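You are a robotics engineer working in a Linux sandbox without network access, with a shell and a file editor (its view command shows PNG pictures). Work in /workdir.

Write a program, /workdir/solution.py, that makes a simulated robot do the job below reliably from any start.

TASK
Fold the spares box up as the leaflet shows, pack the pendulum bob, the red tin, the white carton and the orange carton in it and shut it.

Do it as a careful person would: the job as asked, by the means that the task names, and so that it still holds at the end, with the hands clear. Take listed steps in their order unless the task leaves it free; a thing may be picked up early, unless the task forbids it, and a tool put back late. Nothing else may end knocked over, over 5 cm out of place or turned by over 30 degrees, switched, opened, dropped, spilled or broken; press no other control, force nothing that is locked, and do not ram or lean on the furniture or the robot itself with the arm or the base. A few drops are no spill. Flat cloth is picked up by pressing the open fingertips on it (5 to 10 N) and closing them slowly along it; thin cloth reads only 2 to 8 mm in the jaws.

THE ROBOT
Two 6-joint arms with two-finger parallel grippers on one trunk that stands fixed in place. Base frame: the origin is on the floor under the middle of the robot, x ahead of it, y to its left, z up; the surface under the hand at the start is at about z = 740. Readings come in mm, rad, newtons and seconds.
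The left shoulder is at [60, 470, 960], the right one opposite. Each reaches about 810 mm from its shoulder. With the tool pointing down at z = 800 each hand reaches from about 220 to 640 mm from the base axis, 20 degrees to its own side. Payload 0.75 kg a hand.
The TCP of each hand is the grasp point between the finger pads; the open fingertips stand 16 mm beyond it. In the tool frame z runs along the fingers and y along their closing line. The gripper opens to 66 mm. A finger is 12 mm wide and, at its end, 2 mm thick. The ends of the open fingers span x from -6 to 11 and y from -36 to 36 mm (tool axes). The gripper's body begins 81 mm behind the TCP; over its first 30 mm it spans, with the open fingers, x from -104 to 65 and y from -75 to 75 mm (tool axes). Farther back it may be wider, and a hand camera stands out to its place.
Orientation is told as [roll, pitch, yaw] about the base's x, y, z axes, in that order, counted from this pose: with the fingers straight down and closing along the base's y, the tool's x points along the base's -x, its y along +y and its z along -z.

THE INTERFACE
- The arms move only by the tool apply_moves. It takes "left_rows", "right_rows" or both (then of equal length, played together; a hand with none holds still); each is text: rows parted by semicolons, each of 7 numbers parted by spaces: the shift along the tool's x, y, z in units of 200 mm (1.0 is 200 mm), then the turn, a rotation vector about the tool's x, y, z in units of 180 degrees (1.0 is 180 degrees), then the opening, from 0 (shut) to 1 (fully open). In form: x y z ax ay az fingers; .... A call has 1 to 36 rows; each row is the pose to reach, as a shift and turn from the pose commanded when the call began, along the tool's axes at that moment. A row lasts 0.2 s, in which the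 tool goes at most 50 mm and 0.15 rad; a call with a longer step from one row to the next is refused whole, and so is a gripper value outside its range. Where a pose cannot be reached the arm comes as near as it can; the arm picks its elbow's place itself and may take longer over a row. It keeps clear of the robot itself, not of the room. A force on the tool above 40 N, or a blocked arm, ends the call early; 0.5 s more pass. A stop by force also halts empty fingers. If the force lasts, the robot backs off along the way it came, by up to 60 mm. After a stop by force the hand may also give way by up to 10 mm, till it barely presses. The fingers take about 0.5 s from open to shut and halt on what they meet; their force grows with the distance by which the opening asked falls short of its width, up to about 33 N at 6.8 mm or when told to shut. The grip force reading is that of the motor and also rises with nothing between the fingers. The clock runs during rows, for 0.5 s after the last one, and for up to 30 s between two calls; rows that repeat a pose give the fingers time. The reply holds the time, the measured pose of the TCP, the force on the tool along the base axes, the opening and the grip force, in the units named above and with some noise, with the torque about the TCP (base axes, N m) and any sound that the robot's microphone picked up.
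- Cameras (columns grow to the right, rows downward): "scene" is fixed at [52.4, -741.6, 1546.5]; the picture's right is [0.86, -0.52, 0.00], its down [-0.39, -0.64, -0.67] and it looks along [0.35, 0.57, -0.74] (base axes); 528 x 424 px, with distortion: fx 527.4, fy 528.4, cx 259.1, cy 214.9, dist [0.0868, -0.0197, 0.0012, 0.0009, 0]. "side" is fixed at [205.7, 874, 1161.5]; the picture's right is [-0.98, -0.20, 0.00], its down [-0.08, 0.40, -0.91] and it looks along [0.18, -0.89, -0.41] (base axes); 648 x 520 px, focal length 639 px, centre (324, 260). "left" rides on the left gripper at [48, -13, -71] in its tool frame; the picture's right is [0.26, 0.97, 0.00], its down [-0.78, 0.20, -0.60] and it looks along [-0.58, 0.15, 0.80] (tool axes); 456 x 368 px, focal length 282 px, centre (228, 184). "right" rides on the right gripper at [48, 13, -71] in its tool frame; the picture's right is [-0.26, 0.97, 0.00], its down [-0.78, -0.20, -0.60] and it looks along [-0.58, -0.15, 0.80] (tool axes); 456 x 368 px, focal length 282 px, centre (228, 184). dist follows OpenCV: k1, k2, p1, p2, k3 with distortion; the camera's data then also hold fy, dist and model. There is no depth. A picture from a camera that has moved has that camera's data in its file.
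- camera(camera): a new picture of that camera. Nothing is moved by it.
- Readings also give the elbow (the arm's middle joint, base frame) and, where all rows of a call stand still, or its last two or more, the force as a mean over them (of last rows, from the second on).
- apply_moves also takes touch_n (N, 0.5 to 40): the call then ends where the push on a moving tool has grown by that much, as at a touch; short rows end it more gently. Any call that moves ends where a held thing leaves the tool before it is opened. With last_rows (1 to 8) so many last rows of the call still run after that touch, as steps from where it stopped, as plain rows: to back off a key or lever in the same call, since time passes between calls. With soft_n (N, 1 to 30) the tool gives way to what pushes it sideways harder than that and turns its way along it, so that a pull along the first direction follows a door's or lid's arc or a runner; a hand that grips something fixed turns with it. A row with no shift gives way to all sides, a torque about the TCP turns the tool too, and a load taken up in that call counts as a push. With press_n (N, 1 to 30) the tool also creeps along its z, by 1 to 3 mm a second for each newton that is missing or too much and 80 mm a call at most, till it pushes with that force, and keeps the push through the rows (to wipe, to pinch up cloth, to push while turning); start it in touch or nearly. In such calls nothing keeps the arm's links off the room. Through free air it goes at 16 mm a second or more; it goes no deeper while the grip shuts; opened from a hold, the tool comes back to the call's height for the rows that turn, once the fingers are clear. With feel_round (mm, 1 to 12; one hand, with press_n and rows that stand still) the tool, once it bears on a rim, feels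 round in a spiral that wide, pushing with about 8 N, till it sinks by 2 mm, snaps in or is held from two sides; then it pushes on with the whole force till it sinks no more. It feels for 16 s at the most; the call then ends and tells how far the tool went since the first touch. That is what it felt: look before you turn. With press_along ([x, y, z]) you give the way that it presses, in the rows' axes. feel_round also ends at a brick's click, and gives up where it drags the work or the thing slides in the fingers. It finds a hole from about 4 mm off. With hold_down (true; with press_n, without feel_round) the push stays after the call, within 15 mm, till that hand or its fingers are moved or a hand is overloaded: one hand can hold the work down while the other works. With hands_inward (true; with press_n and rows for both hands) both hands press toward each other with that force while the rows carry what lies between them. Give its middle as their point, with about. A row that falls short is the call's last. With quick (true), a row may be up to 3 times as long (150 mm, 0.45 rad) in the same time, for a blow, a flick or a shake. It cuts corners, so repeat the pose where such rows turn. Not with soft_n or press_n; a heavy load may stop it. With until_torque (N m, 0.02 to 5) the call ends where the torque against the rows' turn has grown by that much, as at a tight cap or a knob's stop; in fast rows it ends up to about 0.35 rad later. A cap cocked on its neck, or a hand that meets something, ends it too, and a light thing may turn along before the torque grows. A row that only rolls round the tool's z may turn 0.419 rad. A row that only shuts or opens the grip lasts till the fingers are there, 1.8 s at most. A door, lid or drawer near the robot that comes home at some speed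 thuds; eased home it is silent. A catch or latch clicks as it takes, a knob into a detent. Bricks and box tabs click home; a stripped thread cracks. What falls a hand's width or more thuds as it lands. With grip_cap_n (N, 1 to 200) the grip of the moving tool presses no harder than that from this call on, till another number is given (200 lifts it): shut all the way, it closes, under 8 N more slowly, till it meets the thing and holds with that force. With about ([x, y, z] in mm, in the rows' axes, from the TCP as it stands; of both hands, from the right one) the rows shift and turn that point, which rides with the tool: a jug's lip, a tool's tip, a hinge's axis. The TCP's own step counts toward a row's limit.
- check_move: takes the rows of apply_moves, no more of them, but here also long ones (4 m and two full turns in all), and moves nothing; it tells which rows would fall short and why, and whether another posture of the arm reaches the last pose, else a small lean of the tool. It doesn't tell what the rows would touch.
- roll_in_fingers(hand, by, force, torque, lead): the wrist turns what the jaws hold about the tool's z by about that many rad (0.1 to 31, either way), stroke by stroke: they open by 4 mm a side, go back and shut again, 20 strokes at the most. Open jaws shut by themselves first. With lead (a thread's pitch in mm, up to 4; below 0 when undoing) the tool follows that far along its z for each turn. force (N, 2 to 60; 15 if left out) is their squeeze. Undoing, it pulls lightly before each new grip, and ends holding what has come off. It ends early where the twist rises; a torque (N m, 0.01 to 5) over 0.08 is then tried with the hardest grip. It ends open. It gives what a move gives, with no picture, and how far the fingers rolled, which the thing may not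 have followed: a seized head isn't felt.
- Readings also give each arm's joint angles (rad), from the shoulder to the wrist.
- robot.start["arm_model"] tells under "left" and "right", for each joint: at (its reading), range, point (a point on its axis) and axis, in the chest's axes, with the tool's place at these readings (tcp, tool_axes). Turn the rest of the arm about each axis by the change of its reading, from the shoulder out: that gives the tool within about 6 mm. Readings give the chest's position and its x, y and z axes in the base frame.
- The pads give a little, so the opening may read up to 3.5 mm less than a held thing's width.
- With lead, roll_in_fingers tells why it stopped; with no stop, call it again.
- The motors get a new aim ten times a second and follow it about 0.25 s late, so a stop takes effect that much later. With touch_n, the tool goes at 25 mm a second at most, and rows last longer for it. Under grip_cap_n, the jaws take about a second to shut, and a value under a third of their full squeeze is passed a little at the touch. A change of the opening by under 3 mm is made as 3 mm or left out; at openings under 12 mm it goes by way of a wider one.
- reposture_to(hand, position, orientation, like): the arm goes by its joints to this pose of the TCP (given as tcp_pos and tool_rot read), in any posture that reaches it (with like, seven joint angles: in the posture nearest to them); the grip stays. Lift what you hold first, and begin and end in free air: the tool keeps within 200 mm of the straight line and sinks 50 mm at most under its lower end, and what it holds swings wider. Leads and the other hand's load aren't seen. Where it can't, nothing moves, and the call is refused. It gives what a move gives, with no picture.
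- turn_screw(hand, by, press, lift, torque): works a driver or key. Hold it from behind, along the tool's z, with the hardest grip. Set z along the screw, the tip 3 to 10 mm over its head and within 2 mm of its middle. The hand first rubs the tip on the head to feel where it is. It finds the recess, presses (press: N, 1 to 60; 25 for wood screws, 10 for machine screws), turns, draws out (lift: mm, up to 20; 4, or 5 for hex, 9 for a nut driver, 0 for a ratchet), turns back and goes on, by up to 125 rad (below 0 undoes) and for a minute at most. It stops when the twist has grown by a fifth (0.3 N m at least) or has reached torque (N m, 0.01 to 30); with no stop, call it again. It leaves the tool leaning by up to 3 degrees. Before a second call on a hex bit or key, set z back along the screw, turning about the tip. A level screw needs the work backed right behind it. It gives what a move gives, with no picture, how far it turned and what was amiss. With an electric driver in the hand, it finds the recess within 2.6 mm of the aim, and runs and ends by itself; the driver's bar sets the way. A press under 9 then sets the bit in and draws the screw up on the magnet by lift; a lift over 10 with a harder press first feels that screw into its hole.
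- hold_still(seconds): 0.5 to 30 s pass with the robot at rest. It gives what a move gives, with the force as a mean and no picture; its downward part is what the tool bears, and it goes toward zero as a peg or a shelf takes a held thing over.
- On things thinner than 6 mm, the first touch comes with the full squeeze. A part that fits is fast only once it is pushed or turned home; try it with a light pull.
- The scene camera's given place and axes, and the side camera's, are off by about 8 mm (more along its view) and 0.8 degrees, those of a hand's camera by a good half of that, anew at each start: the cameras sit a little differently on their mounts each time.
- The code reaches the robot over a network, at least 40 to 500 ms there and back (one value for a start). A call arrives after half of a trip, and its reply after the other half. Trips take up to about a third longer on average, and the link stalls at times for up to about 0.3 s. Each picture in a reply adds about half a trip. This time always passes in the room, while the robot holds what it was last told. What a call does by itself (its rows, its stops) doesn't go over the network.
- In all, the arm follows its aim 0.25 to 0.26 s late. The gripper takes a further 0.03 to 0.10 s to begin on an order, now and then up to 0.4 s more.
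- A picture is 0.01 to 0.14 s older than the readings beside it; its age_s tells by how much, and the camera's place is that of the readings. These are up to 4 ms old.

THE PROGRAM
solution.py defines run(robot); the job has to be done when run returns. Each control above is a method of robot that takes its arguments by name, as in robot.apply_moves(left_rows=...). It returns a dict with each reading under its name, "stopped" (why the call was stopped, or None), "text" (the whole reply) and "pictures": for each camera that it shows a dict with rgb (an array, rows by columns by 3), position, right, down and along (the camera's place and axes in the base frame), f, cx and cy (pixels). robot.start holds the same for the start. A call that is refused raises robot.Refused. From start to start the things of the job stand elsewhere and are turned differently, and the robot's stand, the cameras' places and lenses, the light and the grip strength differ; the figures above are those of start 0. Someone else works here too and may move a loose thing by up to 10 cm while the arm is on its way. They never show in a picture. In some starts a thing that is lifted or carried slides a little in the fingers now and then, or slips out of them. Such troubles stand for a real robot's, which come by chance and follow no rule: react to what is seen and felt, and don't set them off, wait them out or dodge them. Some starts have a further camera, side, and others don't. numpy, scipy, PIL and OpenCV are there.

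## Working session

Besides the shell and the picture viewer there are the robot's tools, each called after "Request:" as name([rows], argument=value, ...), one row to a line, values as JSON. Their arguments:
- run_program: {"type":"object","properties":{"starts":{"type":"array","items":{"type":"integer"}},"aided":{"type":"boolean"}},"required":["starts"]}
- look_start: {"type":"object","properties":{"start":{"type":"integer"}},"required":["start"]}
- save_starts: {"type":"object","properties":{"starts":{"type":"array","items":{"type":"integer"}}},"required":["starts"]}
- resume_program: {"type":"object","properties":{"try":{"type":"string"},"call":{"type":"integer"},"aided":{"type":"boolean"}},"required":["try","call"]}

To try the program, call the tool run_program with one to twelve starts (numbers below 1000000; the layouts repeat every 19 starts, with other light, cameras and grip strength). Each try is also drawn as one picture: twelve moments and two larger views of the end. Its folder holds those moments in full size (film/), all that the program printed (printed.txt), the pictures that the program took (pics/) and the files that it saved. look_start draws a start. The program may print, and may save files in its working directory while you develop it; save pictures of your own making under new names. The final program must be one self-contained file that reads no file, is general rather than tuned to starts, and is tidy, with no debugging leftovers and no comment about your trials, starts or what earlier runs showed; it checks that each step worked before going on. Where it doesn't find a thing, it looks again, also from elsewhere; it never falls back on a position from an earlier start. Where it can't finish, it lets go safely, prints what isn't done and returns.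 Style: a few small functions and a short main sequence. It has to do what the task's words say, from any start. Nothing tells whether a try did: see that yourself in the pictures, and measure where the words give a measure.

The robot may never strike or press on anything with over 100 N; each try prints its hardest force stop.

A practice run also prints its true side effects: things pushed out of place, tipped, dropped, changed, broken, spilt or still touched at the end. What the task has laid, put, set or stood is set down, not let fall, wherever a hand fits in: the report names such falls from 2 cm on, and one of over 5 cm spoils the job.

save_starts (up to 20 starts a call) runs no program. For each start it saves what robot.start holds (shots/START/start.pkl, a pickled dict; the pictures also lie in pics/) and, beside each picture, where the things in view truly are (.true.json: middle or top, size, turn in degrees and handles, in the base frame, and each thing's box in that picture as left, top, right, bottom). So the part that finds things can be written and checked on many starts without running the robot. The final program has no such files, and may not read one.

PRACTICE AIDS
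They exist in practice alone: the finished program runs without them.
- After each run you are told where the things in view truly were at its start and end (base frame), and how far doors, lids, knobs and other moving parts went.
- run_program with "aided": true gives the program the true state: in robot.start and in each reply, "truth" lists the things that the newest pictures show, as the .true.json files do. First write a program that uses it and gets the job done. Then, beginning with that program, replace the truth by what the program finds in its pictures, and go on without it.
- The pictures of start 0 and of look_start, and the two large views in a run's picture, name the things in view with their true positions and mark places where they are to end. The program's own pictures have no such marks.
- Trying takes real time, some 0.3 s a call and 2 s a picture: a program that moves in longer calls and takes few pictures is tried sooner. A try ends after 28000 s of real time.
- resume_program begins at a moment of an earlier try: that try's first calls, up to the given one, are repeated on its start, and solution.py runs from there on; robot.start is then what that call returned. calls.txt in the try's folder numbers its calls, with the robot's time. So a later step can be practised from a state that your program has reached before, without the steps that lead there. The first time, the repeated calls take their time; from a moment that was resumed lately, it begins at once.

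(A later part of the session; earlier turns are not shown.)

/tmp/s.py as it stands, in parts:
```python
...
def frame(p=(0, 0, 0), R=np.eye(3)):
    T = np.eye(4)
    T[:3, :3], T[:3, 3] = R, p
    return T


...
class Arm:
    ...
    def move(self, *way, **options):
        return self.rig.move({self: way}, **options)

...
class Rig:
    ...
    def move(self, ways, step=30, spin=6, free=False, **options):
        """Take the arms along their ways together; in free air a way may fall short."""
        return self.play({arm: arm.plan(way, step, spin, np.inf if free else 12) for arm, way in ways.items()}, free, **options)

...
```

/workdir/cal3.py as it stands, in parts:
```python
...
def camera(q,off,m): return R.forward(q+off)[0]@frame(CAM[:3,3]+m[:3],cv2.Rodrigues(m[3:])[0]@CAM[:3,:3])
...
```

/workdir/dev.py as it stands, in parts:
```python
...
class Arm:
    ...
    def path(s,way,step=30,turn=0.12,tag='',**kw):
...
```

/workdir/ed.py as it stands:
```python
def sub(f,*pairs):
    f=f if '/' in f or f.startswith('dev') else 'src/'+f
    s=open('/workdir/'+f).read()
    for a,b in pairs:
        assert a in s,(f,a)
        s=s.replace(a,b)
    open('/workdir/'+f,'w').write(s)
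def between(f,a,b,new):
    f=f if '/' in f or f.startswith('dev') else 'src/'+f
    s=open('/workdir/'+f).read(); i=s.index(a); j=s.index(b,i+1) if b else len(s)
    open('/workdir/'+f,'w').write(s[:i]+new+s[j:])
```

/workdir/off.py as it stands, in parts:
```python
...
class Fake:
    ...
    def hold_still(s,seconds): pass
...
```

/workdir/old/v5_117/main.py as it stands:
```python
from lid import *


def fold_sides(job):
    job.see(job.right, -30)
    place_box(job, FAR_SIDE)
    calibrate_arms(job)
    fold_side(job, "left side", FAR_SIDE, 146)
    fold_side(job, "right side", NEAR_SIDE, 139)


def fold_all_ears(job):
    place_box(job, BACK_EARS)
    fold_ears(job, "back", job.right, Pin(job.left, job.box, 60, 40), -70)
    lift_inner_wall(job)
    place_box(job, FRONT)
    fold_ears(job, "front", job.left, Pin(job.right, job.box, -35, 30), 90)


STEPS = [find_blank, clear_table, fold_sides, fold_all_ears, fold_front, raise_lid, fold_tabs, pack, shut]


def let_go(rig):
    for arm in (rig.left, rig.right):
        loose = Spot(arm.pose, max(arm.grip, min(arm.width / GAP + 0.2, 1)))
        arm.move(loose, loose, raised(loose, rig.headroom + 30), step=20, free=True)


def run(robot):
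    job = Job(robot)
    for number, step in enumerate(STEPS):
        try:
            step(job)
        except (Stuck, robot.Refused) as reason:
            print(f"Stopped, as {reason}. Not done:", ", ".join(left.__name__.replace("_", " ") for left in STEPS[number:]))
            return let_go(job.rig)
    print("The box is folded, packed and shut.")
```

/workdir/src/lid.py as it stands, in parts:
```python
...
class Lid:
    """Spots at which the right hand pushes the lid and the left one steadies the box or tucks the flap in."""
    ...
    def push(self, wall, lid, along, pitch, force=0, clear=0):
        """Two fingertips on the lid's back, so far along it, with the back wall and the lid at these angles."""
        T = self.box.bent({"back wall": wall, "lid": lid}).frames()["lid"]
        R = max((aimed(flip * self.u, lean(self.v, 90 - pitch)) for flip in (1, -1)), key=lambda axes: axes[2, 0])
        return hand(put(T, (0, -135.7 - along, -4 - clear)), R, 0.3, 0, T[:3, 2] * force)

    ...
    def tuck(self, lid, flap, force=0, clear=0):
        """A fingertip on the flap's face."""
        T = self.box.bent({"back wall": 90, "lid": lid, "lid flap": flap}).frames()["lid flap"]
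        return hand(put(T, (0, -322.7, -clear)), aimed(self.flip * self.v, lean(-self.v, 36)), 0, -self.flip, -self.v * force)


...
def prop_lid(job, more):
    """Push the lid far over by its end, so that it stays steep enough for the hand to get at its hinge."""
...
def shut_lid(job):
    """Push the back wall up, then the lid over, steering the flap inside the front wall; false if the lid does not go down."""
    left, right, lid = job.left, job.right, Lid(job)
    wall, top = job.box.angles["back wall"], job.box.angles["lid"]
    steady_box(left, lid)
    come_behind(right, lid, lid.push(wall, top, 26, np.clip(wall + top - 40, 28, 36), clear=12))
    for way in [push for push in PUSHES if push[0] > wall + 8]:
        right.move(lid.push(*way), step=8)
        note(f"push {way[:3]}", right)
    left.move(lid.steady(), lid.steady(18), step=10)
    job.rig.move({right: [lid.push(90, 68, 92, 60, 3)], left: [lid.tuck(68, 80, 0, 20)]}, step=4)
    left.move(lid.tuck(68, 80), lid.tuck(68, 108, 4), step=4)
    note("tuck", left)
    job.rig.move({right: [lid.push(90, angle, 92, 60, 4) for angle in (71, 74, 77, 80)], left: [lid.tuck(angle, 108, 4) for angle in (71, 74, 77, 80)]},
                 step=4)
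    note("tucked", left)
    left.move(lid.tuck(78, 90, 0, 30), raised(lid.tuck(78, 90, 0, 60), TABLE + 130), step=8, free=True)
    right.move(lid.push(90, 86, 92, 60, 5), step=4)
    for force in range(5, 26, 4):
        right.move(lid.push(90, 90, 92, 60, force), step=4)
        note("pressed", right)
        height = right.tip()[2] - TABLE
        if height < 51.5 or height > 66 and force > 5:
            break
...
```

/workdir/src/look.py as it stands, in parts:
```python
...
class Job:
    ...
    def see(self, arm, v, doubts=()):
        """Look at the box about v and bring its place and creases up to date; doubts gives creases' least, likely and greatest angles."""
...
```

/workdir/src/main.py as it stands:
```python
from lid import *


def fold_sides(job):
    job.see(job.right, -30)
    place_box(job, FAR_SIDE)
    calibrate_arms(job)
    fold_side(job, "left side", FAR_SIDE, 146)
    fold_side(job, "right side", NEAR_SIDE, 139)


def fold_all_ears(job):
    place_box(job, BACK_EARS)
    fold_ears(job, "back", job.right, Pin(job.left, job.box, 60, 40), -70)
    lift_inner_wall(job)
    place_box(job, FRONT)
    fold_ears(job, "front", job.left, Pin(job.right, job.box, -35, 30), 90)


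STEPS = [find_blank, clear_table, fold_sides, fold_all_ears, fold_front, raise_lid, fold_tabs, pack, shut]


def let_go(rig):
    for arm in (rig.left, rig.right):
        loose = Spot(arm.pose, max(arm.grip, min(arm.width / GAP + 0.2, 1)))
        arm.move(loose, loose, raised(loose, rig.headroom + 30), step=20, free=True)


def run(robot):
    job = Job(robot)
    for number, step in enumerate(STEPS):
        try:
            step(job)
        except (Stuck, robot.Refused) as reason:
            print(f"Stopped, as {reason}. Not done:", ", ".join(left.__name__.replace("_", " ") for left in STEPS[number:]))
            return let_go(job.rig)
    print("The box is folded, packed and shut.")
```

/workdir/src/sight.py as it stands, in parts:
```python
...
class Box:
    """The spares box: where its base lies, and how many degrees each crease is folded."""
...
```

```bash
cd /workdir; cat mk.py exp.py go.sh; cat dev2.py; sed -n '760,830p' runs/123_start229/calls.txt | awk '{printf "%s:%s:%s ", $1,$2,substr($4,1,3)}'
```

```text
# mk.py run : writes a dev2 state for resuming a self-contained run just before shut
from solo import *
def calls(run): return [l.split()[3] for l in open(f'runs/{run}/calls.txt')]
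def state(run):
    S=Solo(run); C=calls(run); cams=[i+1 for i,k in enumerate(C) if k=='camera']
    allp=sorted(int(os.path.basename(f).split("_")[0]) for f in glob.glob(S.dir+'/pics/*.png') if not os.path.basename(f).startswith('000'))
    call_of=dict(zip(allp,cams)); ns=list(S.files); side=[S.files[n].split('_')[-1][0] for n in ns]; s=''.join(side)
    m=list(re.finditer('r{9,}l{7,}',s))[1]; k=m.start()+len(m[0].rstrip('l'))
    S.cal(ns[k-8],ns[min(k+7,m.end()-1)])
    last=len(s.rstrip('r'))   # first right view of shut
    ang={**dict.fromkeys(["left side","right side","left front ear","right front ear","front wall"],89.3),"wall top":82,"inner wall":97,"left back ear":80,"right back ear":78,"back wall":25,"lid":12,"left lid wing":88,"right lid wing":88,"lid flap":80}
    vs=[S.view(n) for n in ns[last:last+2]]
    fit=refit(vs,search_box(vs,ang),{'back wall':(10,40),'lid':(0,30)}); box=Box(level(fit.box.T),fit.box.angles)
    call=call_of[ns[last-1]]-1
    print(run,'resume at',call,box.T[:2,3],round(heading(box.T[:3,0]),1),{k:round(a) for k,a in box.angles.items() if 'lid' in k or 'back' in k},S.job.left.errors[:6]/DEG,S.job.right.errors[:6]/DEG)
    st=pickle.load(open(f'shots/{run.split("start")[1]}/start.pkl','rb'))
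    pickle.dump(dict(start=st,last=st,T={},box=box.T,angles=box.angles,G=np.eye(4),step=8,abroad=['left'],left=dict(errors=S.job.left.errors),right=dict(errors=S.job.right.errors)),open(f'runs/{run}/state_{call}.pkl','wb'))
if __name__=='__main__':
    for run in sys.argv[1:]: state(run)
from main import *
import os, fold, lid
def latch(job): pass
def once(job, shift=(0,0), dz=0):
    job.see(job.right, -100)
    prop_lid(job, 0)
    job.see(job.right, -100, {"back wall": (10, 40, 64), "lid": (10, 30, 64)})
    job.box = Box(frame((*shift, dz)) @ job.box.T, job.box.angles)
    print(shut_lid(job))
    job.see(job.right, 0, {"back wall": (20, 70, 90), "lid": (20, 70, 95)})
once.show='B LID LW RW FL LB RB'
def v(*a):
    f=lambda job: once(job,*a); f.show=once.show; f.__name__='shut'; return f
a=v(); b=v((1.5,-2)); c=v((0,0),4); d=v((0,0),-4); e=v((0,3))
#!/bin/bash
# go.sh "args of play"
printf 'import sys; sys.path.insert(0,"/workdir")\nimport dev2\ndef run(robot): dev2.play(robot,%s)\n' "$1" > /workdir/solution.py
# development wrapper: logs the truth beside the program's estimates, saves and restores its state
import sys, pickle, os, time, traceback
sys.path.insert(0,'/workdir/src')
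from main import *
import main
np.set_printoptions(precision=1,suppress=True,linewidth=250)
SHORT={'front wall':'F','wall top':'T','inner wall':'I','right side':'RS','left side':'LS','right front ear':'RF','left front ear':'LF','right back ear':'RB','left back ear':'LB','back wall':'B','lid':'LID','left lid wing':'LW','right lid wing':'RW','lid flap':'FL'}
SHOW={'fold_sides':'LS RS LF LB RF RB','fold_all_ears':'LS RS LF LB RF RB I T','fold_front':'LS RS LF RF F T I','raise_lid':'B LID LB RB F','fold_tabs':'B LID LW RW FL','pack':'B LID','shut':'B LID LW RW FL LB RB'}
class Spy:
    def __init__(s,robot):
        s._r=robot; s.start=robot.start; s.Refused=robot.Refused; s.T={}; s.n=0; s.fresh=set(); s.show=''; s.log=lambda *a:None; s.note(robot.start); s.t=0
    def note(s,r):
        s.fresh=set()
        for t in r.get('truth',[]) or []: s.T[t['name']]=t; s.fresh.add(t['name'])
    def __getattr__(s,k):
        f=getattr(s._r,k)
        def g(**kw):
            r=f(**kw); s.n+=1; s.note(r); s.t=r.get('time_s',s.t)
            if r.get('stopped'): s.log('!! %d STOP %s'%(s.n,r['stopped'][11:70].split(';')[0]),*([] if 'held' in r['stopped'] else [(vec(*r[k+'_tcp_pos']).round(),vec(*r[k+'_wrist_force']).round(),r[k+'_joint angles'][4:]) for k in ('left','right') if k in r['stopped']]))
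            for m in re.findall(r'(?im)^.*(?:click|thud|crack|sound|heard|micro).*$',r.get('text','')): s.log('!! %d %s'%(s.n,m[:80]))
            return r
        return g
    def box(s):
        b=s.T['spares box']; return frame([*b['centre'][:2],740],turn(Z,b['yaw']+180))
    def angles(s): return {k:s.T['spares box '+k]['now'] for k,v in SHORT.items() if 'spares box '+k in s.T}
    def ang(s,est=None):
        if 'spares box' not in s.T: return ''
        b=s.T['spares box']
        o='box %d %d %.0f%s |'%(*b['centre'][:2],(b['yaw']+360)%360-180,' t%s'%b['tilt'] if b['tilt'] else '')
        for k,v in SHORT.items():
            n='spares box '+k
            if n in s.T and v in s.show.split() and (abs(s.T[n]['now'])>1 or est and abs(est[k])>2):
                o+=' %s%s%.0f'%(v,'=' if n in s.fresh else '~',s.T[n]['now'])+('(%+.0f)'%(est[k]-s.T[n]['now']) if est and abs(est[k]-s.T[n]['now'])>2.5 else '')
        return o
def play(robot,resume=None,until=None,verbose=(),only=None,steps=None,pics=False):
    if steps:
        import exp; main.STEPS=[getattr(exp,k) for k in steps]
    f=open('log.txt','w',buffering=1); log=lambda *a: print(*a,file=f)
    s=Spy(robot); s.log=log; first=0; G=np.eye(4); t0=time.time()
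    if resume:
        S=pickle.load(open(f'/workdir/runs/{resume[0]}/state_{resume[1]}.pkl','rb'))
        now=s.start; s.start=S['start']; job=Job(s); job.rig.last=now if 'left_tcp_pos' in now else S['last']; s.n=resume[1]; s.T={**S['T'],**s.T}
        for a in (job.left,job.right):
            o=S[a.side]; a.errors=o['errors']; a.row=Row(*[o[k] for k in Row._fields]) if 'aim' in o else Row(a.q,1.0,np.zeros(6),a.q,np.zeros(6))
        job.know(Box(S['box'],S['angles'])); G=S['G']; first=S['step']; job.rig.abroad={getattr(job.rig,k) for k in S.get('abroad',())}
    else: job=Job(s)
    aided='spares box' in s.T
    os.makedirs('views',exist_ok=True); plain=job.view
    def view(name):
        v=plain(name); a=v.arm
        pickle.dump(dict(picture={**v.picture,'rgb':cv2.imencode('.png',v.picture['rgb'])[1]},name=name,q=v.q,width=a and a.width,errors=a and a.errors,gains=job.gains[name],T=dict(s.T),fresh=s.fresh,G=G,box=job.box and (job.box.T,job.box.angles)),open('views/%04d.pkl'%s.n,'wb'))
        return v
    job.view=view; pickle.dump({k:v for k,v in s.start.items()},open('start.pkl','wb'))
    def hook(tag,*a):
        nonlocal G
        if tag=='see':
            fit,card,mat,lost=a; e=untwist(inv(G@s.box())@fit.box.T) if aided else np.zeros(6)
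            log('%d see%s'%(s.n,' LOST' if lost else ''),vec(e[0],e[1],e[5]*57),'n%d m%.1f%%'%(sum(fit.matched.values()),100*mat/max(card,1)),s.ang(fit.box.angles) if aided else (fit.box.T[:2,3],round(heading(fit.box.T[:3,0])),{SHORT[k]:round(x) for k,x in fit.box.angles.items() if SHORT[k] in s.show.split()}))
        elif tag=='sighted':
            n=[sum(f.matched.values()) for v,f in a[0]]
            if sum(k>100 for k in n)<6: log(s.n,'matched',n)
        elif tag=='dbg':
            a[0](s,log,lambda: Box(job.box.T,s.angles()),G)
        elif tag=='calibrated':
            if aided: s.camera(camera='scene'); G=job.box.T@inv(s.box())
            log(s.n,'cal',len(a[0]),a[0].max().round(1),'G',put(G,s.box()[:3,3])-s.box()[:3,3] if aided else '','%.1f'%heading(G[:3,0]))
        elif tag=='find':
            name,place,yaw,score=a; t=s.T.get(name)
            if t and 'bob' in name: t=dict(t,yaw=t['yaw']+90,centre=vec(*t['centre'])-turn(Z,t['yaw'])@Y*6)
            e=(place-put(G,(*t['centre'][:2],740)))[:2] if t and aided else np.zeros(2)
            if 'find' in verbose or score<0.65 or abs(e).max()>3: log('%d find'%s.n,name,place[:2].round(),'%.2f'%score,e,'dyaw %.0f'%((yaw-t['yaw']+90)%180-90) if t and aided else '')
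        elif tag in ('aside','pack'):
            g,place=a; log('%d %s'%(s.n,tag),g.thing.name,g.arm.side,g.thing.place[:2].round(),'->',place[:2].round(),'lean %.0f w%d cost %.0f'%(np.arccos(-g.R[2,2])/DEG,g.width,g.cost))
        elif step.__name__ in verbose or tag.split()[0] in verbose or tag in verbose:
            arm=a[0]
            if aided and pics: s.camera(camera='scene' if tag.split()[0] in ('push','grip','twisted','tuck','tucked','pressed','tipped') else arm.side)
            Bi=inv(job.box.T)
            log('%d  %s'%(s.n,tag),*[put(Bi,arm.tip(k)) for k in (1,-1)],(Bi[:3,:3]@vec(*arm.read('wrist_force'))).round().astype(int),'g',arm.width,arm.read('grasp_force'),s.ang() if aided else '')
    note.hook=hook
    try:
        for k,step in enumerate(main.STEPS):
            if k<first or only and step.__name__ not in only: continue
            s.show=SHOW.get(step.__name__,getattr(step,'show','')); step(job)
            S=dict(start=s.start,last=job.rig.last,T=s.T,box=job.box.T,angles=job.box.angles,G=G,step=k+1,abroad=[a.side for a in job.rig.abroad])
            for a in (job.left,job.right): S[a.side]=dict(a.row._asdict(),errors=a.errors)
            pickle.dump(S,open(f'state_{s.n}.pkl','wb')); log('== %s done at call %d, %d s, real %d s cpu %d'%(step.__name__,s.n,s.t,time.time()-t0,time.process_time()))
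            if step.__name__==until: break
        else: log('ALL DONE')
    except Stuck as why: log('STUCK in',step.__name__,s.n,why)
    except Exception: log(traceback.format_exc()[-1500:])
760:1893.2:cam 761:1896.1:app 762:1896.3:cam 763:1899.2:app 764:1899.4:cam 765:1903.1:app 766:1907.7:app 767:1907.9:cam 768:1911.2:app 769:1911.5:cam 770:1915.5:app 771:1919.1:app 772:1922.1:app 773:1926.8:app 774:1928.8:app 775:1936.7:app 776:1967.4:hol 777:1973.8:app 778:1975.1:app 779:1977.7:app 780:1981.7:app 781:1987.5:app 782:1987.7:cam 783:1991.0:app 784:1991.2:cam 785:1995.5:app 786:1999.5:app 787:2002.1:app 788:2007.9:app 789:2009.8:app 790:2011.5:app 791:2012.9:app 792:2014.4:app 793:2015.3:app 794:2016.9:app 795:2018.2:app 796:2019.6:app 797:2021.1:app 798:2022.0:app 799:2023.6:app 800:2026.8:app 801:2029.1:app 802:2032.3:app 803:2035.7:app 804:2037.1:app 805:2038.2:app 806:2039.2:app 807:2049.9:hol 808:2051.4:app 809:2053.0:app 810:2056.1:app 811:2061.1:app 812:2061.4:cam 813:2064.7:app 814:2064.9:cam 815:2069.9:app 816:2073.6:app 817:2076.2:app 818:2082.0:app 819:2084.0:app 820:2085.3:app 821:2086.6:app 822:2088.0:app 823:2088.9:app 824:2090.3:app 825:2091.6:app 826:2092.9:app 827:2094.3:app 828:2095.2:app 829:2096.8:app 830:2100.0:app 
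```

```bash
cd /workdir; cat > peek.py <<'E'
import sys; sys.path.insert(0,'/workdir')
def run(robot):
    from dev2 import SHORT
    T={}
    for c in ('scene','right','left','side'):
        try: r=robot.camera(camera=c)
        except robot.Refused: continue
        for t in r['truth']: T[t['name']]=t
    b=T['spares box']; print('box',b['centre'],b['yaw'],b['tilt'],{v:T['spares box '+k]['now'] for k,v in SHORT.items() if 'spares box '+k in T})
    r=robot.hold_still(seconds=0.5)
    print({k:r[k] for k in r if k.endswith(('tcp_pos','wrist_force'))})
E
cp peek.py solution.py
```

```text
(no output)
```

Request:
resume_program(try="123_start229", call=792, aided=true)

```text
start 229: the program ran to its end; ended at 2017 s after 5 calls; force stops 0; side effects: wp roll is still touched; wp lid is still touched; picture: runs/129_start229/film.png
truly, at the start (base frame, mm): spares box middle [284.0, -177.0, 741.0], turned 170.0 degrees; pendulum bob middle [260.0, 118.0, 749.0], turned 139.0 degrees; spares box inside top [284.0, -179.0, 743.0], turned 170.0 degrees; red tin middle [515.0, 25.0, 749.0], turned 68.0 degrees; white carton middle [407.0, 439.0, 749.0], turned -94.0 degrees; orange carton middle [442.0, 173.0, 750.0], turned 11.0 degrees; spares box left side middle [393.0, -197.0, 741.0], turned to 0.0 degrees (shut 90.0, open 0.0); spares box left front ear middle [413.0, -86.0, 741.0], turned to -0.0 degrees (shut 90.0, open 0.0); spares box front wall middle [303.0, -68.0, 741.0], turned to -0.0 degrees (shut 90.0, open 0.0); spares box wall top middle [308.0, -40.0, 741.0], turned to -0.0 degrees (shut 90.0, open 0.0); spares box inner wall middle [313.0, -13.0, 741.0], turned to -0.0 degrees (shut 90.0, open 0.0); spares box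 left back ear middle [374.0, -306.0, 741.0], turned to 0.0 degrees (shut 90.0, open 0.0); spares box back wall middle [264.0, -287.0, 741.0], turned to -0.0 degrees (shut 90.0, open 0.0); spares box right side middle [174.0, -158.0, 741.0], turned to 0.0 degrees (shut 90.0, open 0.0); spares box right front ear middle [194.0, -47.0, 741.0], turned to -0.0 degrees (shut 90.0, open 0.0); pendulum spider middle [402.0, 330.0, 765.0], turned -92.0 degrees
truly, at the end (base frame, mm): spares box middle [369.0, 43.0, 741.0], turned 179.0 degrees; pendulum bob middle [337.0, 80.0, 752.0], turned -179.0 degrees; spares box inside top [369.0, 41.0, 743.0], turned 179.0 degrees; red tin middle [408.0, 76.0, 752.0], turned 51.0 degrees; white carton middle [409.0, 12.0, 752.0], turned -91.0 degrees; orange carton middle [337.0, 0.0, 753.0], turned -91.0 degrees; spares box wall top middle [371.0, 125.0, 791.0], turned to 84.2 degrees (shut 90.0, open 0.0); spares box front wall middle [372.0, 129.0, 766.0], turned to 90.5 degrees (shut 90.0, open 0.0); spares box inner wall middle [371.0, 122.0, 767.0], turned to 95.0 degrees (shut 90.0, open 0.0); spares box back wall middle [367.0, -44.0, 766.0], turned to 90.6 degrees (shut 90.0, open 0.0); spares box lid middle [369.0, 8.0, 854.0], turned to 38.5 degrees (shut 90.0, open 0.0); spares box right back ear middle [308.0, -39.0, 766.0], turned to 90.1 degrees (shut 90.0, open 0.0); spares box left back ear middle [427.0, -42.0, 766.0], turned to 90.1 degrees (shut 90.0, open 0.0); spares box right lid wing middle [286.0, 27.0, 844.0], turned to 87.2 degrees (shut 90.0, open 0.0); spares box left lid wing middle [452.0, 23.0, 844.0], turned to 86.3 degrees (shut 90.0, open 0.0); spares box lid flap middle [370.0, 77.0, 908.0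], turned to 77.3 degrees (shut 90.0, open 0.0)
truly, parts that move: spares box left side turns from 90 (shut) to 0 (open) degrees: 0 at the start, 0 to 89 on the way, 89 at the end; spares box left front ear turns from 90 (shut) to 0 (open) degrees: -0 at the start, -0 to -0 on the way, -0 at the end; spares box front wall turns from 90 (shut) to 0 (open) degrees: -0 at the start, -0 to 90.6 on the way, 90.5 at the end; spares box wall top turns from 90 (shut) to 0 (open) degrees: -0 at the start, -0 to 84.2 on the way, 84.2 at the end; spares box inner wall turns from 90 (shut) to 0 (open) degrees: -0 at the start, -0 to 95 on the way, 95 at the end; spares box left back ear turns from 90 (shut) to 0 (open) degrees: 0 at the start, 0 to 90.1 on the way, 90.1 at the end; spares box back wall turns from 90 (shut) to 0 (open) degrees: -0 at the start, -0 to 90.6 on the way, 90.6 at the end; spares box right side turns from 90 (shut) to 0 (open) degrees: 0 at the start, 0 to 89 on the way, 89 at the end
box [369.0, 43.0, 741.0] 179.0 0 {'F': 90.5, 'T': 84.2, 'I': 95.0, 'RS': 89.0, 'RB': 90.1, 'LB': 90.1, 'B': 90.6, 'LID': 38.2, 'LW': 86.3, 'RW': 87.2, 'FL': 77.3}
{'left_tcp_pos': [371.1, 142.1, 801.9], 'left_wrist_force': [-2.7, 3.8, 10.6], 'right_tcp_pos': [377.9, -53.1, 818.7], 'right_wrist_force': [-7.0, -10.1, 4.3]}
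```

Request:
resume_program(try="123_start229", call=800, aided=true)

```text
start 229: the program ran to its end; ended at 2030 s after 5 calls; force stops 0; side effects: wp lid is still touched; picture: runs/130_start229/film.png
truly, at the start (base frame, mm): spares box middle [284.0, -177.0, 741.0], turned 170.0 degrees; pendulum bob middle [260.0, 118.0, 749.0], turned 139.0 degrees; spares box inside top [284.0, -179.0, 743.0], turned 170.0 degrees; red tin middle [515.0, 25.0, 749.0], turned 68.0 degrees; white carton middle [407.0, 439.0, 749.0], turned -94.0 degrees; orange carton middle [442.0, 173.0, 750.0], turned 11.0 degrees; spares box left side middle [393.0, -197.0, 741.0], turned to 0.0 degrees (shut 90.0, open 0.0); spares box left front ear middle [413.0, -86.0, 741.0], turned to -0.0 degrees (shut 90.0, open 0.0); spares box front wall middle [303.0, -68.0, 741.0], turned to -0.0 degrees (shut 90.0, open 0.0); spares box wall top middle [308.0, -40.0, 741.0], turned to -0.0 degrees (shut 90.0, open 0.0); spares box inner wall middle [313.0, -13.0, 741.0], turned to -0.0 degrees (shut 90.0, open 0.0); spares box left back ear middle [374.0, -306.0, 741.0], turned to 0.0 degrees (shut 90.0, open 0.0); spares box back wall middle [264.0, -287.0, 741.0], turned to -0.0 degrees (shut 90.0, open 0.0); spares box right side middle [174.0, -158.0, 741.0], turned to 0.0 degrees (shut 90.0, open 0.0); spares box right front ear middle [194.0, -47.0, 741.0], turned to -0.0 degrees (shut 90.0, open 0.0); pendulum spider middle [402.0, 330.0, 765.0], turned -92.0 degrees
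truly, at the end (base frame, mm): spares box middle [371.0, 43.0, 741.0], turned 179.0 degrees; pendulum bob middle [338.0, 81.0, 752.0], turned -179.0 degrees; white carton middle [411.0, 13.0, 752.0], turned -90.0 degrees; orange carton middle [338.0, 0.0, 753.0], turned -90.0 degrees; spares box lid middle [371.0, 35.0, 816.0], turned to 71.4 degrees (shut 90.0, open 0.0); spares box lid flap middle [372.0, 122.0, 824.0], turned to 77.3 degrees (shut 90.0, open 0.0); spares box wall top middle [372.0, 127.0, 791.0], turned to 84.6 degrees (shut 90.0, open 0.0); spares box left lid wing middle [454.0, 43.0, 799.0], turned to 87.2 degrees (shut 90.0, open 0.0); spares box right lid wing middle [288.0, 45.0, 799.0], turned to 87.2 degrees (shut 90.0, open 0.0); spares box front wall middle [372.0, 130.0, 766.0], turned to 89.4 degrees (shut 90.0, open 0.0); spares box back wall middle [370.0, -43.0, 766.0], turned to 90.5 degrees (shut 90.0, open 0.0); spares box left side middle [458.0, 42.0, 766.0], turned to 89.0 degrees (shut 90.0, open 0.0); spares box right side middle [284.0, 45.0, 766.0], turned to 89.0 degrees (shut 90.0, open 0.0); pendulum spider middle [402.0, 330.0, 765.0], turned -92.0 degrees; gilt bezel ring middle [570.0, 395.0, 748.0], turned -90.0 degrees; hour two tile middle [460.0, 570.0, 745.0], turned -95.0 degrees
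truly, parts that move: spares box left side turns from 90 (shut) to 0 (open) degrees: 0 at the start, 0 to 89 on the way, 89 at the end; spares box left front ear turns from 90 (shut) to 0 (open) degrees: -0 at the start, -0 to -0 on the way, -0 at the end; spares box front wall turns from 90 (shut) to 0 (open) degrees: -0 at the start, -0 to 90.6 on the way, 89.4 at the end; spares box wall top turns from 90 (shut) to 0 (open) degrees: -0 at the start, -0 to 84.6 on the way, 84.6 at the end; spares box inner wall turns from 90 (shut) to 0 (open) degrees: -0 at the start, -0 to 95 on the way, 94.6 at the end; spares box left back ear turns from 90 (shut) to 0 (open) degrees: 0 at the start, 0 to 90.4 on the way, 90 at the end; spares box back wall turns from 90 (shut) to 0 (open) degrees: -0 at the start, -0 to 90.6 on the way, 90.5 at the end; spares box right side turns from 90 (shut) to 0 (open) degrees: 0 at the start, 0 to 89 on the way, 89 at the end
box [371.0, 43.0, 741.0] 179.0 0 {'F': 89.4, 'T': 84.6, 'I': 94.6, 'RS': 89.0, 'LS': 89.0, 'RB': 90.0, 'LB': 90.0, 'B': 90.5, 'LID': 71.3, 'LW': 87.2, 'RW': 87.2, 'FL': 77.3}
{'left_tcp_pos': [374.0, 151.4, 858.2], 'left_wrist_force': [-0.1, -1.8, -7.7], 'right_tcp_pos': [375.8, 26.1, 839.1], 'right_wrist_force': [-5.4, -8.5, 3.3]}
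```

Request:
resume_program(try="123_start229", call=802, aided=true)

```text
start 229: the program ran to its end; ended at 2035 s after 5 calls; force stops 0; side effects: wp lid is still touched; wp flap is still touched; picture: runs/131_start229/film.png
truly, at the start (base frame, mm): spares box middle [284.0, -177.0, 741.0], turned 170.0 degrees; pendulum bob middle [260.0, 118.0, 749.0], turned 139.0 degrees; spares box inside top [284.0, -179.0, 743.0], turned 170.0 degrees; red tin middle [515.0, 25.0, 749.0], turned 68.0 degrees; white carton middle [407.0, 439.0, 749.0], turned -94.0 degrees; orange carton middle [442.0, 173.0, 750.0], turned 11.0 degrees; spares box left side middle [393.0, -197.0, 741.0], turned to 0.0 degrees (shut 90.0, open 0.0); spares box left front ear middle [413.0, -86.0, 741.0], turned to -0.0 degrees (shut 90.0, open 0.0); spares box front wall middle [303.0, -68.0, 741.0], turned to -0.0 degrees (shut 90.0, open 0.0); spares box wall top middle [308.0, -40.0, 741.0], turned to -0.0 degrees (shut 90.0, open 0.0); spares box inner wall middle [313.0, -13.0, 741.0], turned to -0.0 degrees (shut 90.0, open 0.0); spares box left back ear middle [374.0, -306.0, 741.0], turned to 0.0 degrees (shut 90.0, open 0.0); spares box back wall middle [264.0, -287.0, 741.0], turned to -0.0 degrees (shut 90.0, open 0.0); spares box right side middle [174.0, -158.0, 741.0], turned to 0.0 degrees (shut 90.0, open 0.0); spares box right front ear middle [194.0, -47.0, 741.0], turned to -0.0 degrees (shut 90.0, open 0.0); pendulum spider middle [402.0, 330.0, 765.0], turned -92.0 degrees
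truly, at the end (base frame, mm): pendulum bob middle [341.0, 78.0, 752.0], turned -179.0 degrees; white carton middle [413.0, 9.0, 752.0], turned -91.0 degrees; spares box lid flap middle [375.0, 116.0, 812.0], turned to 92.9 degrees (shut 90.0, open 0.0); spares box lid middle [373.0, 33.0, 811.0], turned to 74.8 degrees (shut 90.0, open 0.0); spares box wall top middle [375.0, 123.0, 790.0], turned to 92.7 degrees (shut 90.0, open 0.0); spares box front wall middle [375.0, 126.0, 766.0], turned to 90.3 degrees (shut 90.0, open 0.0); spares box left lid wing middle [456.0, 39.0, 794.0], turned to 87.6 degrees (shut 90.0, open 0.0); spares box right lid wing middle [290.0, 43.0, 794.0], turned to 87.6 degrees (shut 90.0, open 0.0); spares box back wall middle [371.0, -46.0, 766.0], turned to 90.6 degrees (shut 90.0, open 0.0); spares box left side middle [460.0, 38.0, 766.0], turned to 89.5 degrees (shut 90.0, open 0.0); spares box right side middle [286.0, 42.0, 766.0], turned to 89.5 degrees (shut 90.0, open 0.0); pendulum spider middle [402.0, 330.0, 765.0], turned -92.0 degrees; gilt bezel ring middle [570.0, 395.0, 748.0], turned -90.0 degrees
truly, parts that move: spares box left side turns from 90 (shut) to 0 (open) degrees: 0 at the start, 0 to 89.5 on the way, 89.5 at the end; spares box left front ear turns from 90 (shut) to 0 (open) degrees: -0 at the start, -0 to -0 on the way, -0 at the end; spares box front wall turns from 90 (shut) to 0 (open) degrees: -0 at the start, -0 to 90.4 on the way, 90.3 at the end; spares box wall top turns from 90 (shut) to 0 (open) degrees: -0 at the start, -0 to 92.7 on the way, 92.7 at the end; spares box inner wall turns from 90 (shut) to 0 (open) degrees: -0 at the start, -0 to 94.6 on the way, 86.5 at the end; spares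 box left back ear turns from 90 (shut) to 0 (open) degrees: 0 at the start, 0 to 90.1 on the way, 90.1 at the end; spares box back wall turns from 90 (shut) to 0 (open) degrees: -0 at the start, -0 to 90.6 on the way, 90.6 at the end; spares box right side turns from 90 (shut) to 0 (open) degrees: 0 at the start, 0 to 89.5 on the way, 89.5 at the end
box [373.0, 40.0, 741.0] 179.0 0 {'F': 90.4, 'T': 92.7, 'I': 86.5, 'RS': 89.5, 'LS': 89.5, 'RB': 90.1, 'LB': 90.1, 'B': 90.6, 'LID': 74.8, 'LW': 87.6, 'RW': 87.6, 'FL': 92.8}
{'left_tcp_pos': [378.0, 130.5, 812.1], 'left_wrist_force': [2.2, 2.9, 5.7], 'right_tcp_pos': [380.7, 34.4, 836.6], 'right_wrist_force': [-8.6, -14.8, 16.8]}
```

```bash
cd /workdir
python3 - <<'E'
from ed import *
sub('lid.py',("(0, -322.7, -clear)","(0, -325, -clear)"),
("""    job.rig.move({right: [lid.push(90, 68, 92, 60, 3)], left: [lid.tuck(68, 80, 0, 20)]}, step=4)
    left.move(lid.tuck(68, 80), lid.tuck(68, 108, 4), step=4)
""","""    job.rig.move({right: [lid.push(90, 66, 92, 60, 3)], left: [lid.tuck(68, 80, 0, 20)]}, step=4)
    left.move(lid.tuck(68, 80), lid.tuck(68, 124, 4), step=4)
"""),
("""    job.rig.move({right: [lid.push(90, angle, 92, 60, 4) for angle in (71, 74, 77, 80)], left: [lid.tuck(angle, 108, 4) for angle in (71, 74, 77, 80)]},
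                 step=4)
""","""    down = (71, 74, 77, 80)
    job.rig.move({right: [lid.push(90, angle, 92, 60, 4) for angle in down], left: [lid.tuck(angle, 192 - angle, 4) for angle in down]}, step=4)
"""))
sub('lid.py',("lid.tuck(angle, 192 - angle, 4)","lid.tuck(angle, 122, 4)"))
E
cat > exp.py <<'E'
from main import *
import os, fold, lid
def latch(job): pass
def once(job, off=(0,0,0), shift=(0,0,0)):
    plain=lid.Lid.tuck
    lid.Lid.tuck=lambda s,*a: (lambda p: p._replace(T=frame(off)@p.T))(plain(s,*a))
    job.see(job.right, -100)
    prop_lid(job, 0)
    job.see(job.right, -100, {"back wall": (10, 40, 64), "lid": (10, 30, 64)})
    job.box = Box(frame(shift) @ job.box.T, job.box.angles)
    print(shut_lid(job))
    job.see(job.right, 0, {"back wall": (20, 70, 90), "lid": (20, 70, 95)})
once.show='B LID LW RW FL T'
def v(*a):
    f=lambda job: once(job,*a); f.show=once.show; f.__name__='once'; return f
a=v((0,7,0)); b=v((0,-5,0)); c=v((0,3,5)); d=v((0,3,-5)); e=v((0,0,0),(0,4,0))
E
./go.sh "until='once',verbose=('tuck','tucked','pressed'),resume=('123_start229',766),steps=['latch']*8+['a'],pics=True"
```

```text
(no output)
```

Request:
resume_program(try="123_start229", call=766, aided=true)

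```text
start 229: the program ran to its end; ended at 2069 s after 54 calls; force stops 0; side effects: none; picture: runs/132_start229/film.png
truly, at the start (base frame, mm): spares box middle [284.0, -177.0, 741.0], turned 170.0 degrees; pendulum bob middle [260.0, 118.0, 749.0], turned 139.0 degrees; spares box inside top [284.0, -179.0, 743.0], turned 170.0 degrees; red tin middle [515.0, 25.0, 749.0], turned 68.0 degrees; white carton middle [407.0, 439.0, 749.0], turned -94.0 degrees; orange carton middle [442.0, 173.0, 750.0], turned 11.0 degrees; spares box left side middle [393.0, -197.0, 741.0], turned to 0.0 degrees (shut 90.0, open 0.0); spares box left front ear middle [413.0, -86.0, 741.0], turned to -0.0 degrees (shut 90.0, open 0.0); spares box front wall middle [303.0, -68.0, 741.0], turned to -0.0 degrees (shut 90.0, open 0.0); spares box wall top middle [308.0, -40.0, 741.0], turned to -0.0 degrees (shut 90.0, open 0.0); spares box inner wall middle [313.0, -13.0, 741.0], turned to -0.0 degrees (shut 90.0, open 0.0); spares box left back ear middle [374.0, -306.0, 741.0], turned to 0.0 degrees (shut 90.0, open 0.0); spares box back wall middle [264.0, -287.0, 741.0], turned to -0.0 degrees (shut 90.0, open 0.0); spares box right side middle [174.0, -158.0, 741.0], turned to 0.0 degrees (shut 90.0, open 0.0); spares box right front ear middle [194.0, -47.0, 741.0], turned to -0.0 degrees (shut 90.0, open 0.0); pendulum spider middle [402.0, 330.0, 765.0], turned -92.0 degrees
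truly, at the end (base frame, mm): spares box middle [370.0, 43.0, 741.0], turned 179.0 degrees; white carton middle [410.0, 13.0, 752.0], turned -91.0 degrees; orange carton middle [337.0, 0.0, 753.0], turned -91.0 degrees; spares box lid middle [370.0, 36.0, 793.0], turned to 91.1 degrees (shut 90.0, open 0.0); spares box right back ear middle [309.0, -39.0, 766.0], turned to 89.4 degrees (shut 90.0, open 0.0); spares box back wall middle [368.0, -45.0, 766.0], turned to 87.3 degrees (shut 90.0, open 0.0); pendulum spider middle [402.0, 330.0, 765.0], turned -92.0 degrees; spares box right lid wing middle [287.0, 41.0, 774.0], turned to 87.9 degrees (shut 90.0, open 0.0); spares box left back ear middle [427.0, -42.0, 766.0], turned to 89.4 degrees (shut 90.0, open 0.0); spares box right side middle [283.0, 45.0, 766.0], turned to 89.5 degrees (shut 90.0, open 0.0); spares box left lid wing middle [452.0, 38.0, 774.0], turned to 87.9 degrees (shut 90.0, open 0.0); spares box wall top middle [372.0, 126.0, 791.0], turned to 85.2 degrees (shut 90.0, open 0.0); spares box lid flap middle [371.0, 118.0, 775.0], turned to 88.2 degrees (shut 90.0, open 0.0); spares box left side middle [456.0, 41.0, 766.0], turned to 89.5 degrees (shut 90.0, open 0.0); spares box inner wall middle [372.0, 123.0, 767.0], turned to 94.0 degrees (shut 90.0, open 0.0); spares box front wall middle [372.0, 130.0, 766.0], turned to 89.4 degrees (shut 90.0, open 0.0)
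truly, parts that move: spares box left side turns from 90 (shut) to 0 (open) degrees: 0 at the start, 0 to 89.5 on the way, 89.5 at the end; spares box left front ear turns from 90 (shut) to 0 (open) degrees: -0 at the start, -0 to -0 on the way, -0 at the end; spares box front wall turns from 90 (shut) to 0 (open) degrees: -0 at the start, -0 to 90.6 on the way, 89.4 at the end; spares box wall top turns from 90 (shut) to 0 (open) degrees: -0 at the start, -0 to 85.2 on the way, 85.2 at the end; spares box inner wall turns from 90 (shut) to 0 (open) degrees: -0 at the start, -0 to 95.2 on the way, 94 at the end; spares box left back ear turns from 90 (shut) to 0 (open) degrees: 0 at the start, 0 to 91.2 on the way, 89.4 at the end; spares box back wall turns from 90 (shut) to 0 (open) degrees: -0 at the start, -0 to 90.6 on the way, 87.3 at the end; spares box right side turns from 90 (shut) to 0 (open) degrees: 0 at the start, 0 to 89.5 on the way, 89.5 at the end
True
```

```bash
cd /workdir; cat $(ls -d runs/1*_start229 | tail -1)/log.txt
```

```text
771 see [-1.1 -0.3 -0.1] n468 m0.1% box 368 45 -1 | T~84 B=25 LID=6 LW=86(-4) RW=87(+4) FL=77
786 see [-1.2 -1.2 -0.2] n502 m0.1% box 369 44 -1 | T~84 B=45 LID=19 LW=86 RW=87(+5) FL=77
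804  tuck [ 0.2 64.8 88. ] [ 0.2 63.5 89. ] [-9  9  2] g 0.0 25.9 box 370 43 -1 | T=85 B=90 LID=66 LW=87 RW=87 FL=114
806  tucked [-1.  72.3 55.6] [-1.  71.  56.5] [2 1 4] g 0.0 25.7 box 370 43 -1 | T=85 B=89 LID=84 LW=88 RW=88 FL=112
810  pressed [14.5  1.4 52.4] [-6.6  1.4 52.4] [-4 -6  8] g 19.5 0.2 box 370 43 -1 | T=85 B=90 LID=92 LW=88 RW=88 FL=89
812  pressed [14.7  0.5 51.4] [-6.4  0.6 51.5] [-7 -9  9] g 19.5 0.4 box 370 43 -1 | T=85 B=90 LID=92 LW=88 RW=88 FL=89
820 see [-2.   0.5 -0.4] n418 m0.6% box 370 43 -1 | T=85(-3) B=87 LID=91 LW=88(-3) RW=88(+4) FL=88(-11)
== once done at call 820, 2068 s, real 98 s cpu 2
```

```bash
cd /workdir; ./go.sh "until='once',verbose=('tuck','tucked','pressed'),resume=('123_start229',766),steps=['latch']*8+['b'],pics=True"
```

```text
(no output)
```

Request:
resume_program(try="123_start229", call=766, aided=true)

```text
start 229: the program ran to its end; ended at 2070 s after 54 calls; force stops 0; side effects: none; picture: runs/133_start229/film.png
truly, at the start (base frame, mm): spares box middle [284.0, -177.0, 741.0], turned 170.0 degrees; pendulum bob middle [260.0, 118.0, 749.0], turned 139.0 degrees; spares box inside top [284.0, -179.0, 743.0], turned 170.0 degrees; red tin middle [515.0, 25.0, 749.0], turned 68.0 degrees; white carton middle [407.0, 439.0, 749.0], turned -94.0 degrees; orange carton middle [442.0, 173.0, 750.0], turned 11.0 degrees; spares box left side middle [393.0, -197.0, 741.0], turned to 0.0 degrees (shut 90.0, open 0.0); spares box left front ear middle [413.0, -86.0, 741.0], turned to -0.0 degrees (shut 90.0, open 0.0); spares box front wall middle [303.0, -68.0, 741.0], turned to -0.0 degrees (shut 90.0, open 0.0); spares box wall top middle [308.0, -40.0, 741.0], turned to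 -0.0 degrees (shut 90.0, open 0.0); spares box inner wall middle [313.0, -13.0, 741.0], turned to -0.0 degrees (shut 90.0, open 0.0); spares box left back ear middle [374.0, -306.0, 741.0], turned to 0.0 degrees (shut 90.0, open 0.0); spares box back wall middle [264.0, -287.0, 741.0], turned to -0.0 degrees (shut 90.0, open 0.0); spares box right side middle [174.0, -158.0, 741.0], turned to 0.0 degrees (shut 90.0, open 0.0); spares box right front ear middle [194.0, -47.0, 741.0], turned to -0.0 degrees (shut 90.0, open 0.0); pendulum spider middle [402.0, 330.0, 765.0], turned -92.0 degrees
truly, at the end (base frame, mm): spares box middle [367.0, 45.0, 741.0], turned 178.0 degrees; spares box inside top [367.0, 43.0, 743.0], turned 178.0 degrees; white carton middle [406.0, 15.0, 752.0], turned -92.0 degrees; orange carton middle [333.0, 4.0, 753.0], turned -92.0 degrees; spares box lid middle [367.0, 40.0, 787.0], turned to 92.3 degrees (shut 90.0, open 0.0); spares box back wall middle [363.0, -42.0, 766.0], turned to 90.0 degrees (shut 90.0, open 0.0); spares box right back ear middle [304.0, -36.0, 766.0], turned to 89.6 degrees (shut 90.0, open 0.0); pendulum spider middle [402.0, 330.0, 765.0], turned -92.0 degrees; spares box left back ear middle [423.0, -41.0, 766.0], turned to 89.6 degrees (shut 90.0, open 0.0); spares box right lid wing middle [284.0, 46.0, 768.0], turned to 87.9 degrees (shut 90.0, open 0.0); spares box right side middle [280.0, 48.0, 766.0], turned to 89.6 degrees (shut 90.0, open 0.0); spares box wall top middle [370.0, 128.0, 791.0], turned to 87.2 degrees (shut 90.0, open 0.0); spares box left lid wing middle [449.0, 39.0, 768.0], turned to 87.9 degrees (shut 90.0, open 0.0); spares box left side middle [453.0, 41.0, 766.0], turned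 to 89.6 degrees (shut 90.0, open 0.0); spares box inner wall middle [370.0, 125.0, 767.0], turned to 91.9 degrees (shut 90.0, open 0.0); spares box lid flap middle [370.0, 121.0, 764.0], turned to 87.9 degrees (shut 90.0, open 0.0)
truly, parts that move: spares box left side turns from 90 (shut) to 0 (open) degrees: 0 at the start, 0 to 89.6 on the way, 89.6 at the end; spares box left front ear turns from 90 (shut) to 0 (open) degrees: -0 at the start, -0 to -0 on the way, -0 at the end; spares box front wall turns from 90 (shut) to 0 (open) degrees: -0 at the start, -0 to 90.6 on the way, 89.4 at the end; spares box wall top turns from 90 (shut) to 0 (open) degrees: -0 at the start, -0 to 87.2 on the way, 87.2 at the end; spares box inner wall turns from 90 (shut) to 0 (open) degrees: -0 at the start, -0 to 95.2 on the way, 91.9 at the end; spares box left back ear turns from 90 (shut) to 0 (open) degrees: 0 at the start, 0 to 92.5 on the way, 89.6 at the end; spares box back wall turns from 90 (shut) to 0 (open) degrees: -0 at the start, -0 to 90.5 on the way, 90 at the end; spares box right side turns from 90 (shut) to 0 (open) degrees: 0 at the start, 0 to 89.6 on the way, 89.6 at the end
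True
```

```bash
cd /workdir; tail -n +3 $(ls -d runs/1*_start229 | tail -1)/log.txt;  sed -i 's/^a=v.*/a=v((0,7,0)); b=v((0,-5,0)); c=v((0,4,7)); d=v((0,0,-7)); e=v((0,14,0))/' exp.py; ./go.sh "until='once',verbose=('tuck','tucked','pressed'),resume=('123_start229',766),steps=['latch']*8+['d'],pics=True"
```

```text
804  tuck [ 2.2 61.1 86.6] [ 2.2 59.8 87.5] [-11  14   3] g 0.0 25.7 box 365 47 -3 | T=87 B=85 LID=72 LW=87 RW=87 FL=126
806  tucked [ 4.2 70.3 52.1] [ 4.3 69.  53. ] [2 6 4] g 0.0 25.4 box 367 45 -3 | T=87 B=86 LID=83 LW=88 RW=88 FL=113
810  pressed [16.2  3.3 52.1] [-5.5  3.4 52.1] [ -6 -11   9] g 20.1 0.1 box 367 45 -2 | T=87 B=89 LID=93 LW=88 RW=88 FL=87
812  pressed [16.7  3.3 51.5] [-5.   3.4 51.4] [ 0 -1 10] g 20.1 0.0 box 367 45 -2 | T=87 B=90 LID=92 LW=88 RW=88 FL=88
820 see [-1.5 -0.8 -0.6] n534 m0.1% box 367 45 -2 | T=87(-5) B=90(-3) LID=92(-4) LW=88(-3) RW=88(+4) FL=88(-11)
== once done at call 820, 2069 s, real 107 s cpu 2
```

Request:
resume_program(try="123_start229", call=766, aided=true)

```text
start 229: the program ran to its end; ended at 2071 s after 56 calls; force stops 0; side effects: none; picture: runs/134_start229/film.png
truly, at the start (base frame, mm): spares box middle [284.0, -177.0, 741.0], turned 170.0 degrees; pendulum bob middle [260.0, 118.0, 749.0], turned 139.0 degrees; spares box inside top [284.0, -179.0, 743.0], turned 170.0 degrees; red tin middle [515.0, 25.0, 749.0], turned 68.0 degrees; white carton middle [407.0, 439.0, 749.0], turned -94.0 degrees; orange carton middle [442.0, 173.0, 750.0], turned 11.0 degrees; spares box left side middle [393.0, -197.0, 741.0], turned to 0.0 degrees (shut 90.0, open 0.0); spares box left front ear middle [413.0, -86.0, 741.0], turned to -0.0 degrees (shut 90.0, open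 0.0); spares box front wall middle [303.0, -68.0, 741.0], turned to -0.0 degrees (shut 90.0, open 0.0); spares box wall top middle [308.0, -40.0, 741.0], turned to -0.0 degrees (shut 90.0, open 0.0); spares box inner wall middle [313.0, -13.0, 741.0], turned to -0.0 degrees (shut 90.0, open 0.0); spares box left back ear middle [374.0, -306.0, 741.0], turned to 0.0 degrees (shut 90.0, open 0.0); spares box back wall middle [264.0, -287.0, 741.0], turned to -0.0 degrees (shut 90.0, open 0.0); spares box right side middle [174.0, -158.0, 741.0], turned to 0.0 degrees (shut 90.0, open 0.0); spares box right front ear middle [194.0, -47.0, 741.0], turned to -0.0 degrees (shut 90.0, open 0.0); pendulum spider middle [402.0, 330.0, 765.0], turned -92.0 degrees
truly, at the end (base frame, mm): spares box middle [365.0, 48.0, 741.0], turned 177.0 degrees; white carton middle [405.0, 18.0, 752.0], turned -92.0 degrees; orange carton middle [332.0, 7.0, 753.0], turned -92.0 degrees; spares box lid middle [365.0, 41.0, 791.0], turned to 92.0 degrees (shut 90.0, open 0.0); spares box back wall middle [361.0, -40.0, 766.0], turned to 87.3 degrees (shut 90.0, open 0.0); spares box right back ear middle [302.0, -33.0, 766.0], turned to 89.4 degrees (shut 90.0, open 0.0); pendulum spider middle [402.0, 330.0, 765.0], turned -92.0 degrees; spares box right lid wing middle [283.0, 48.0, 772.0], turned to 87.9 degrees (shut 90.0, open 0.0); spares box left back ear middle [421.0, -38.0, 766.0], turned to 89.4 degrees (shut 90.0, open 0.0); spares box right side middle [279.0, 52.0, 766.0], turned to 89.5 degrees (shut 90.0, open 0.0); spares box left lid wing middle [448.0, 40.0, 772.0], turned to 87.9 degrees (shut 90.0, open 0.0); spares box wall top middle [369.0, 131.0, 791.0], turned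 to 88.8 degrees (shut 90.0, open 0.0); spares box left side middle [452.0, 44.0, 766.0], turned to 89.5 degrees (shut 90.0, open 0.0); spares box lid flap middle [369.0, 123.0, 772.0], turned to 87.5 degrees (shut 90.0, open 0.0); spares box inner wall middle [369.0, 127.0, 767.0], turned to 90.4 degrees (shut 90.0, open 0.0); spares box front wall middle [369.0, 135.0, 766.0], turned to 89.4 degrees (shut 90.0, open 0.0)
truly, parts that move: spares box left side turns from 90 (shut) to 0 (open) degrees: 0 at the start, 0 to 89.5 on the way, 89.5 at the end; spares box left front ear turns from 90 (shut) to 0 (open) degrees: -0 at the start, -0 to -0 on the way, -0 at the end; spares box front wall turns from 90 (shut) to 0 (open) degrees: -0 at the start, -0 to 90.6 on the way, 89.4 at the end; spares box wall top turns from 90 (shut) to 0 (open) degrees: -0 at the start, -0 to 88.8 on the way, 88.8 at the end; spares box inner wall turns from 90 (shut) to 0 (open) degrees: -0 at the start, -0 to 95.2 on the way, 90.4 at the end; spares box left back ear turns from 90 (shut) to 0 (open) degrees: 0 at the start, 0 to 92.1 on the way, 89.4 at the end; spares box back wall turns from 90 (shut) to 0 (open) degrees: -0 at the start, -0 to 90.6 on the way, 87.3 at the end; spares box right side turns from 90 (shut) to 0 (open) degrees: 0 at the start, 0 to 89.5 on the way, 89.5 at the end
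True
```

```bash
cd /workdir; tail -n +3 $(ls -d runs/1*_start229 | tail -1)/log.txt
```

```text
804  tuck [ 2.7 60.6 82.3] [ 2.8 59.3 83.3] [-8  8  3] g 0.0 25.8 box 364 47 -3 | T=89 B=90 LID=64 LW=87 RW=87 FL=128
806  tucked [ 3.4 73.  46.7] [ 3.4 71.7 47.7] [3 4 3] g 0.0 25.3 box 365 48 -3 | T=89 B=89 LID=79 LW=88 RW=88 FL=115
810  pressed [14.8  1.2 52.3] [-6.6  1.3 52.2] [-7 -9  7] g 19.8 0.2 box 366 48 -3 | T=89 B=91 LID=92 LW=88 RW=88 FL=89
812  pressed [14.4  1.7 52.2] [-7.   1.8 52.2] [0 1 7] g 19.8 0.1 box 366 48 -3 | T=89 B=90 LID=92 LW=88 RW=88 FL=88
814  pressed [13.9  1.4 51.5] [-7.5  1.4 51.4] [ 1  2 13] g 19.8 0.3 box 366 48 -3 | T=89 B=90 LID=92 LW=88 RW=88 FL=88
822 see [-1.3 -1.   0.3] n503 m0.2% box 365 48 -3 | T=89(-7) B=87 LID=92 LW=88(-3) RW=88(+4) FL=88(-10)
== once done at call 822, 2070 s, real 125 s cpu 2
```

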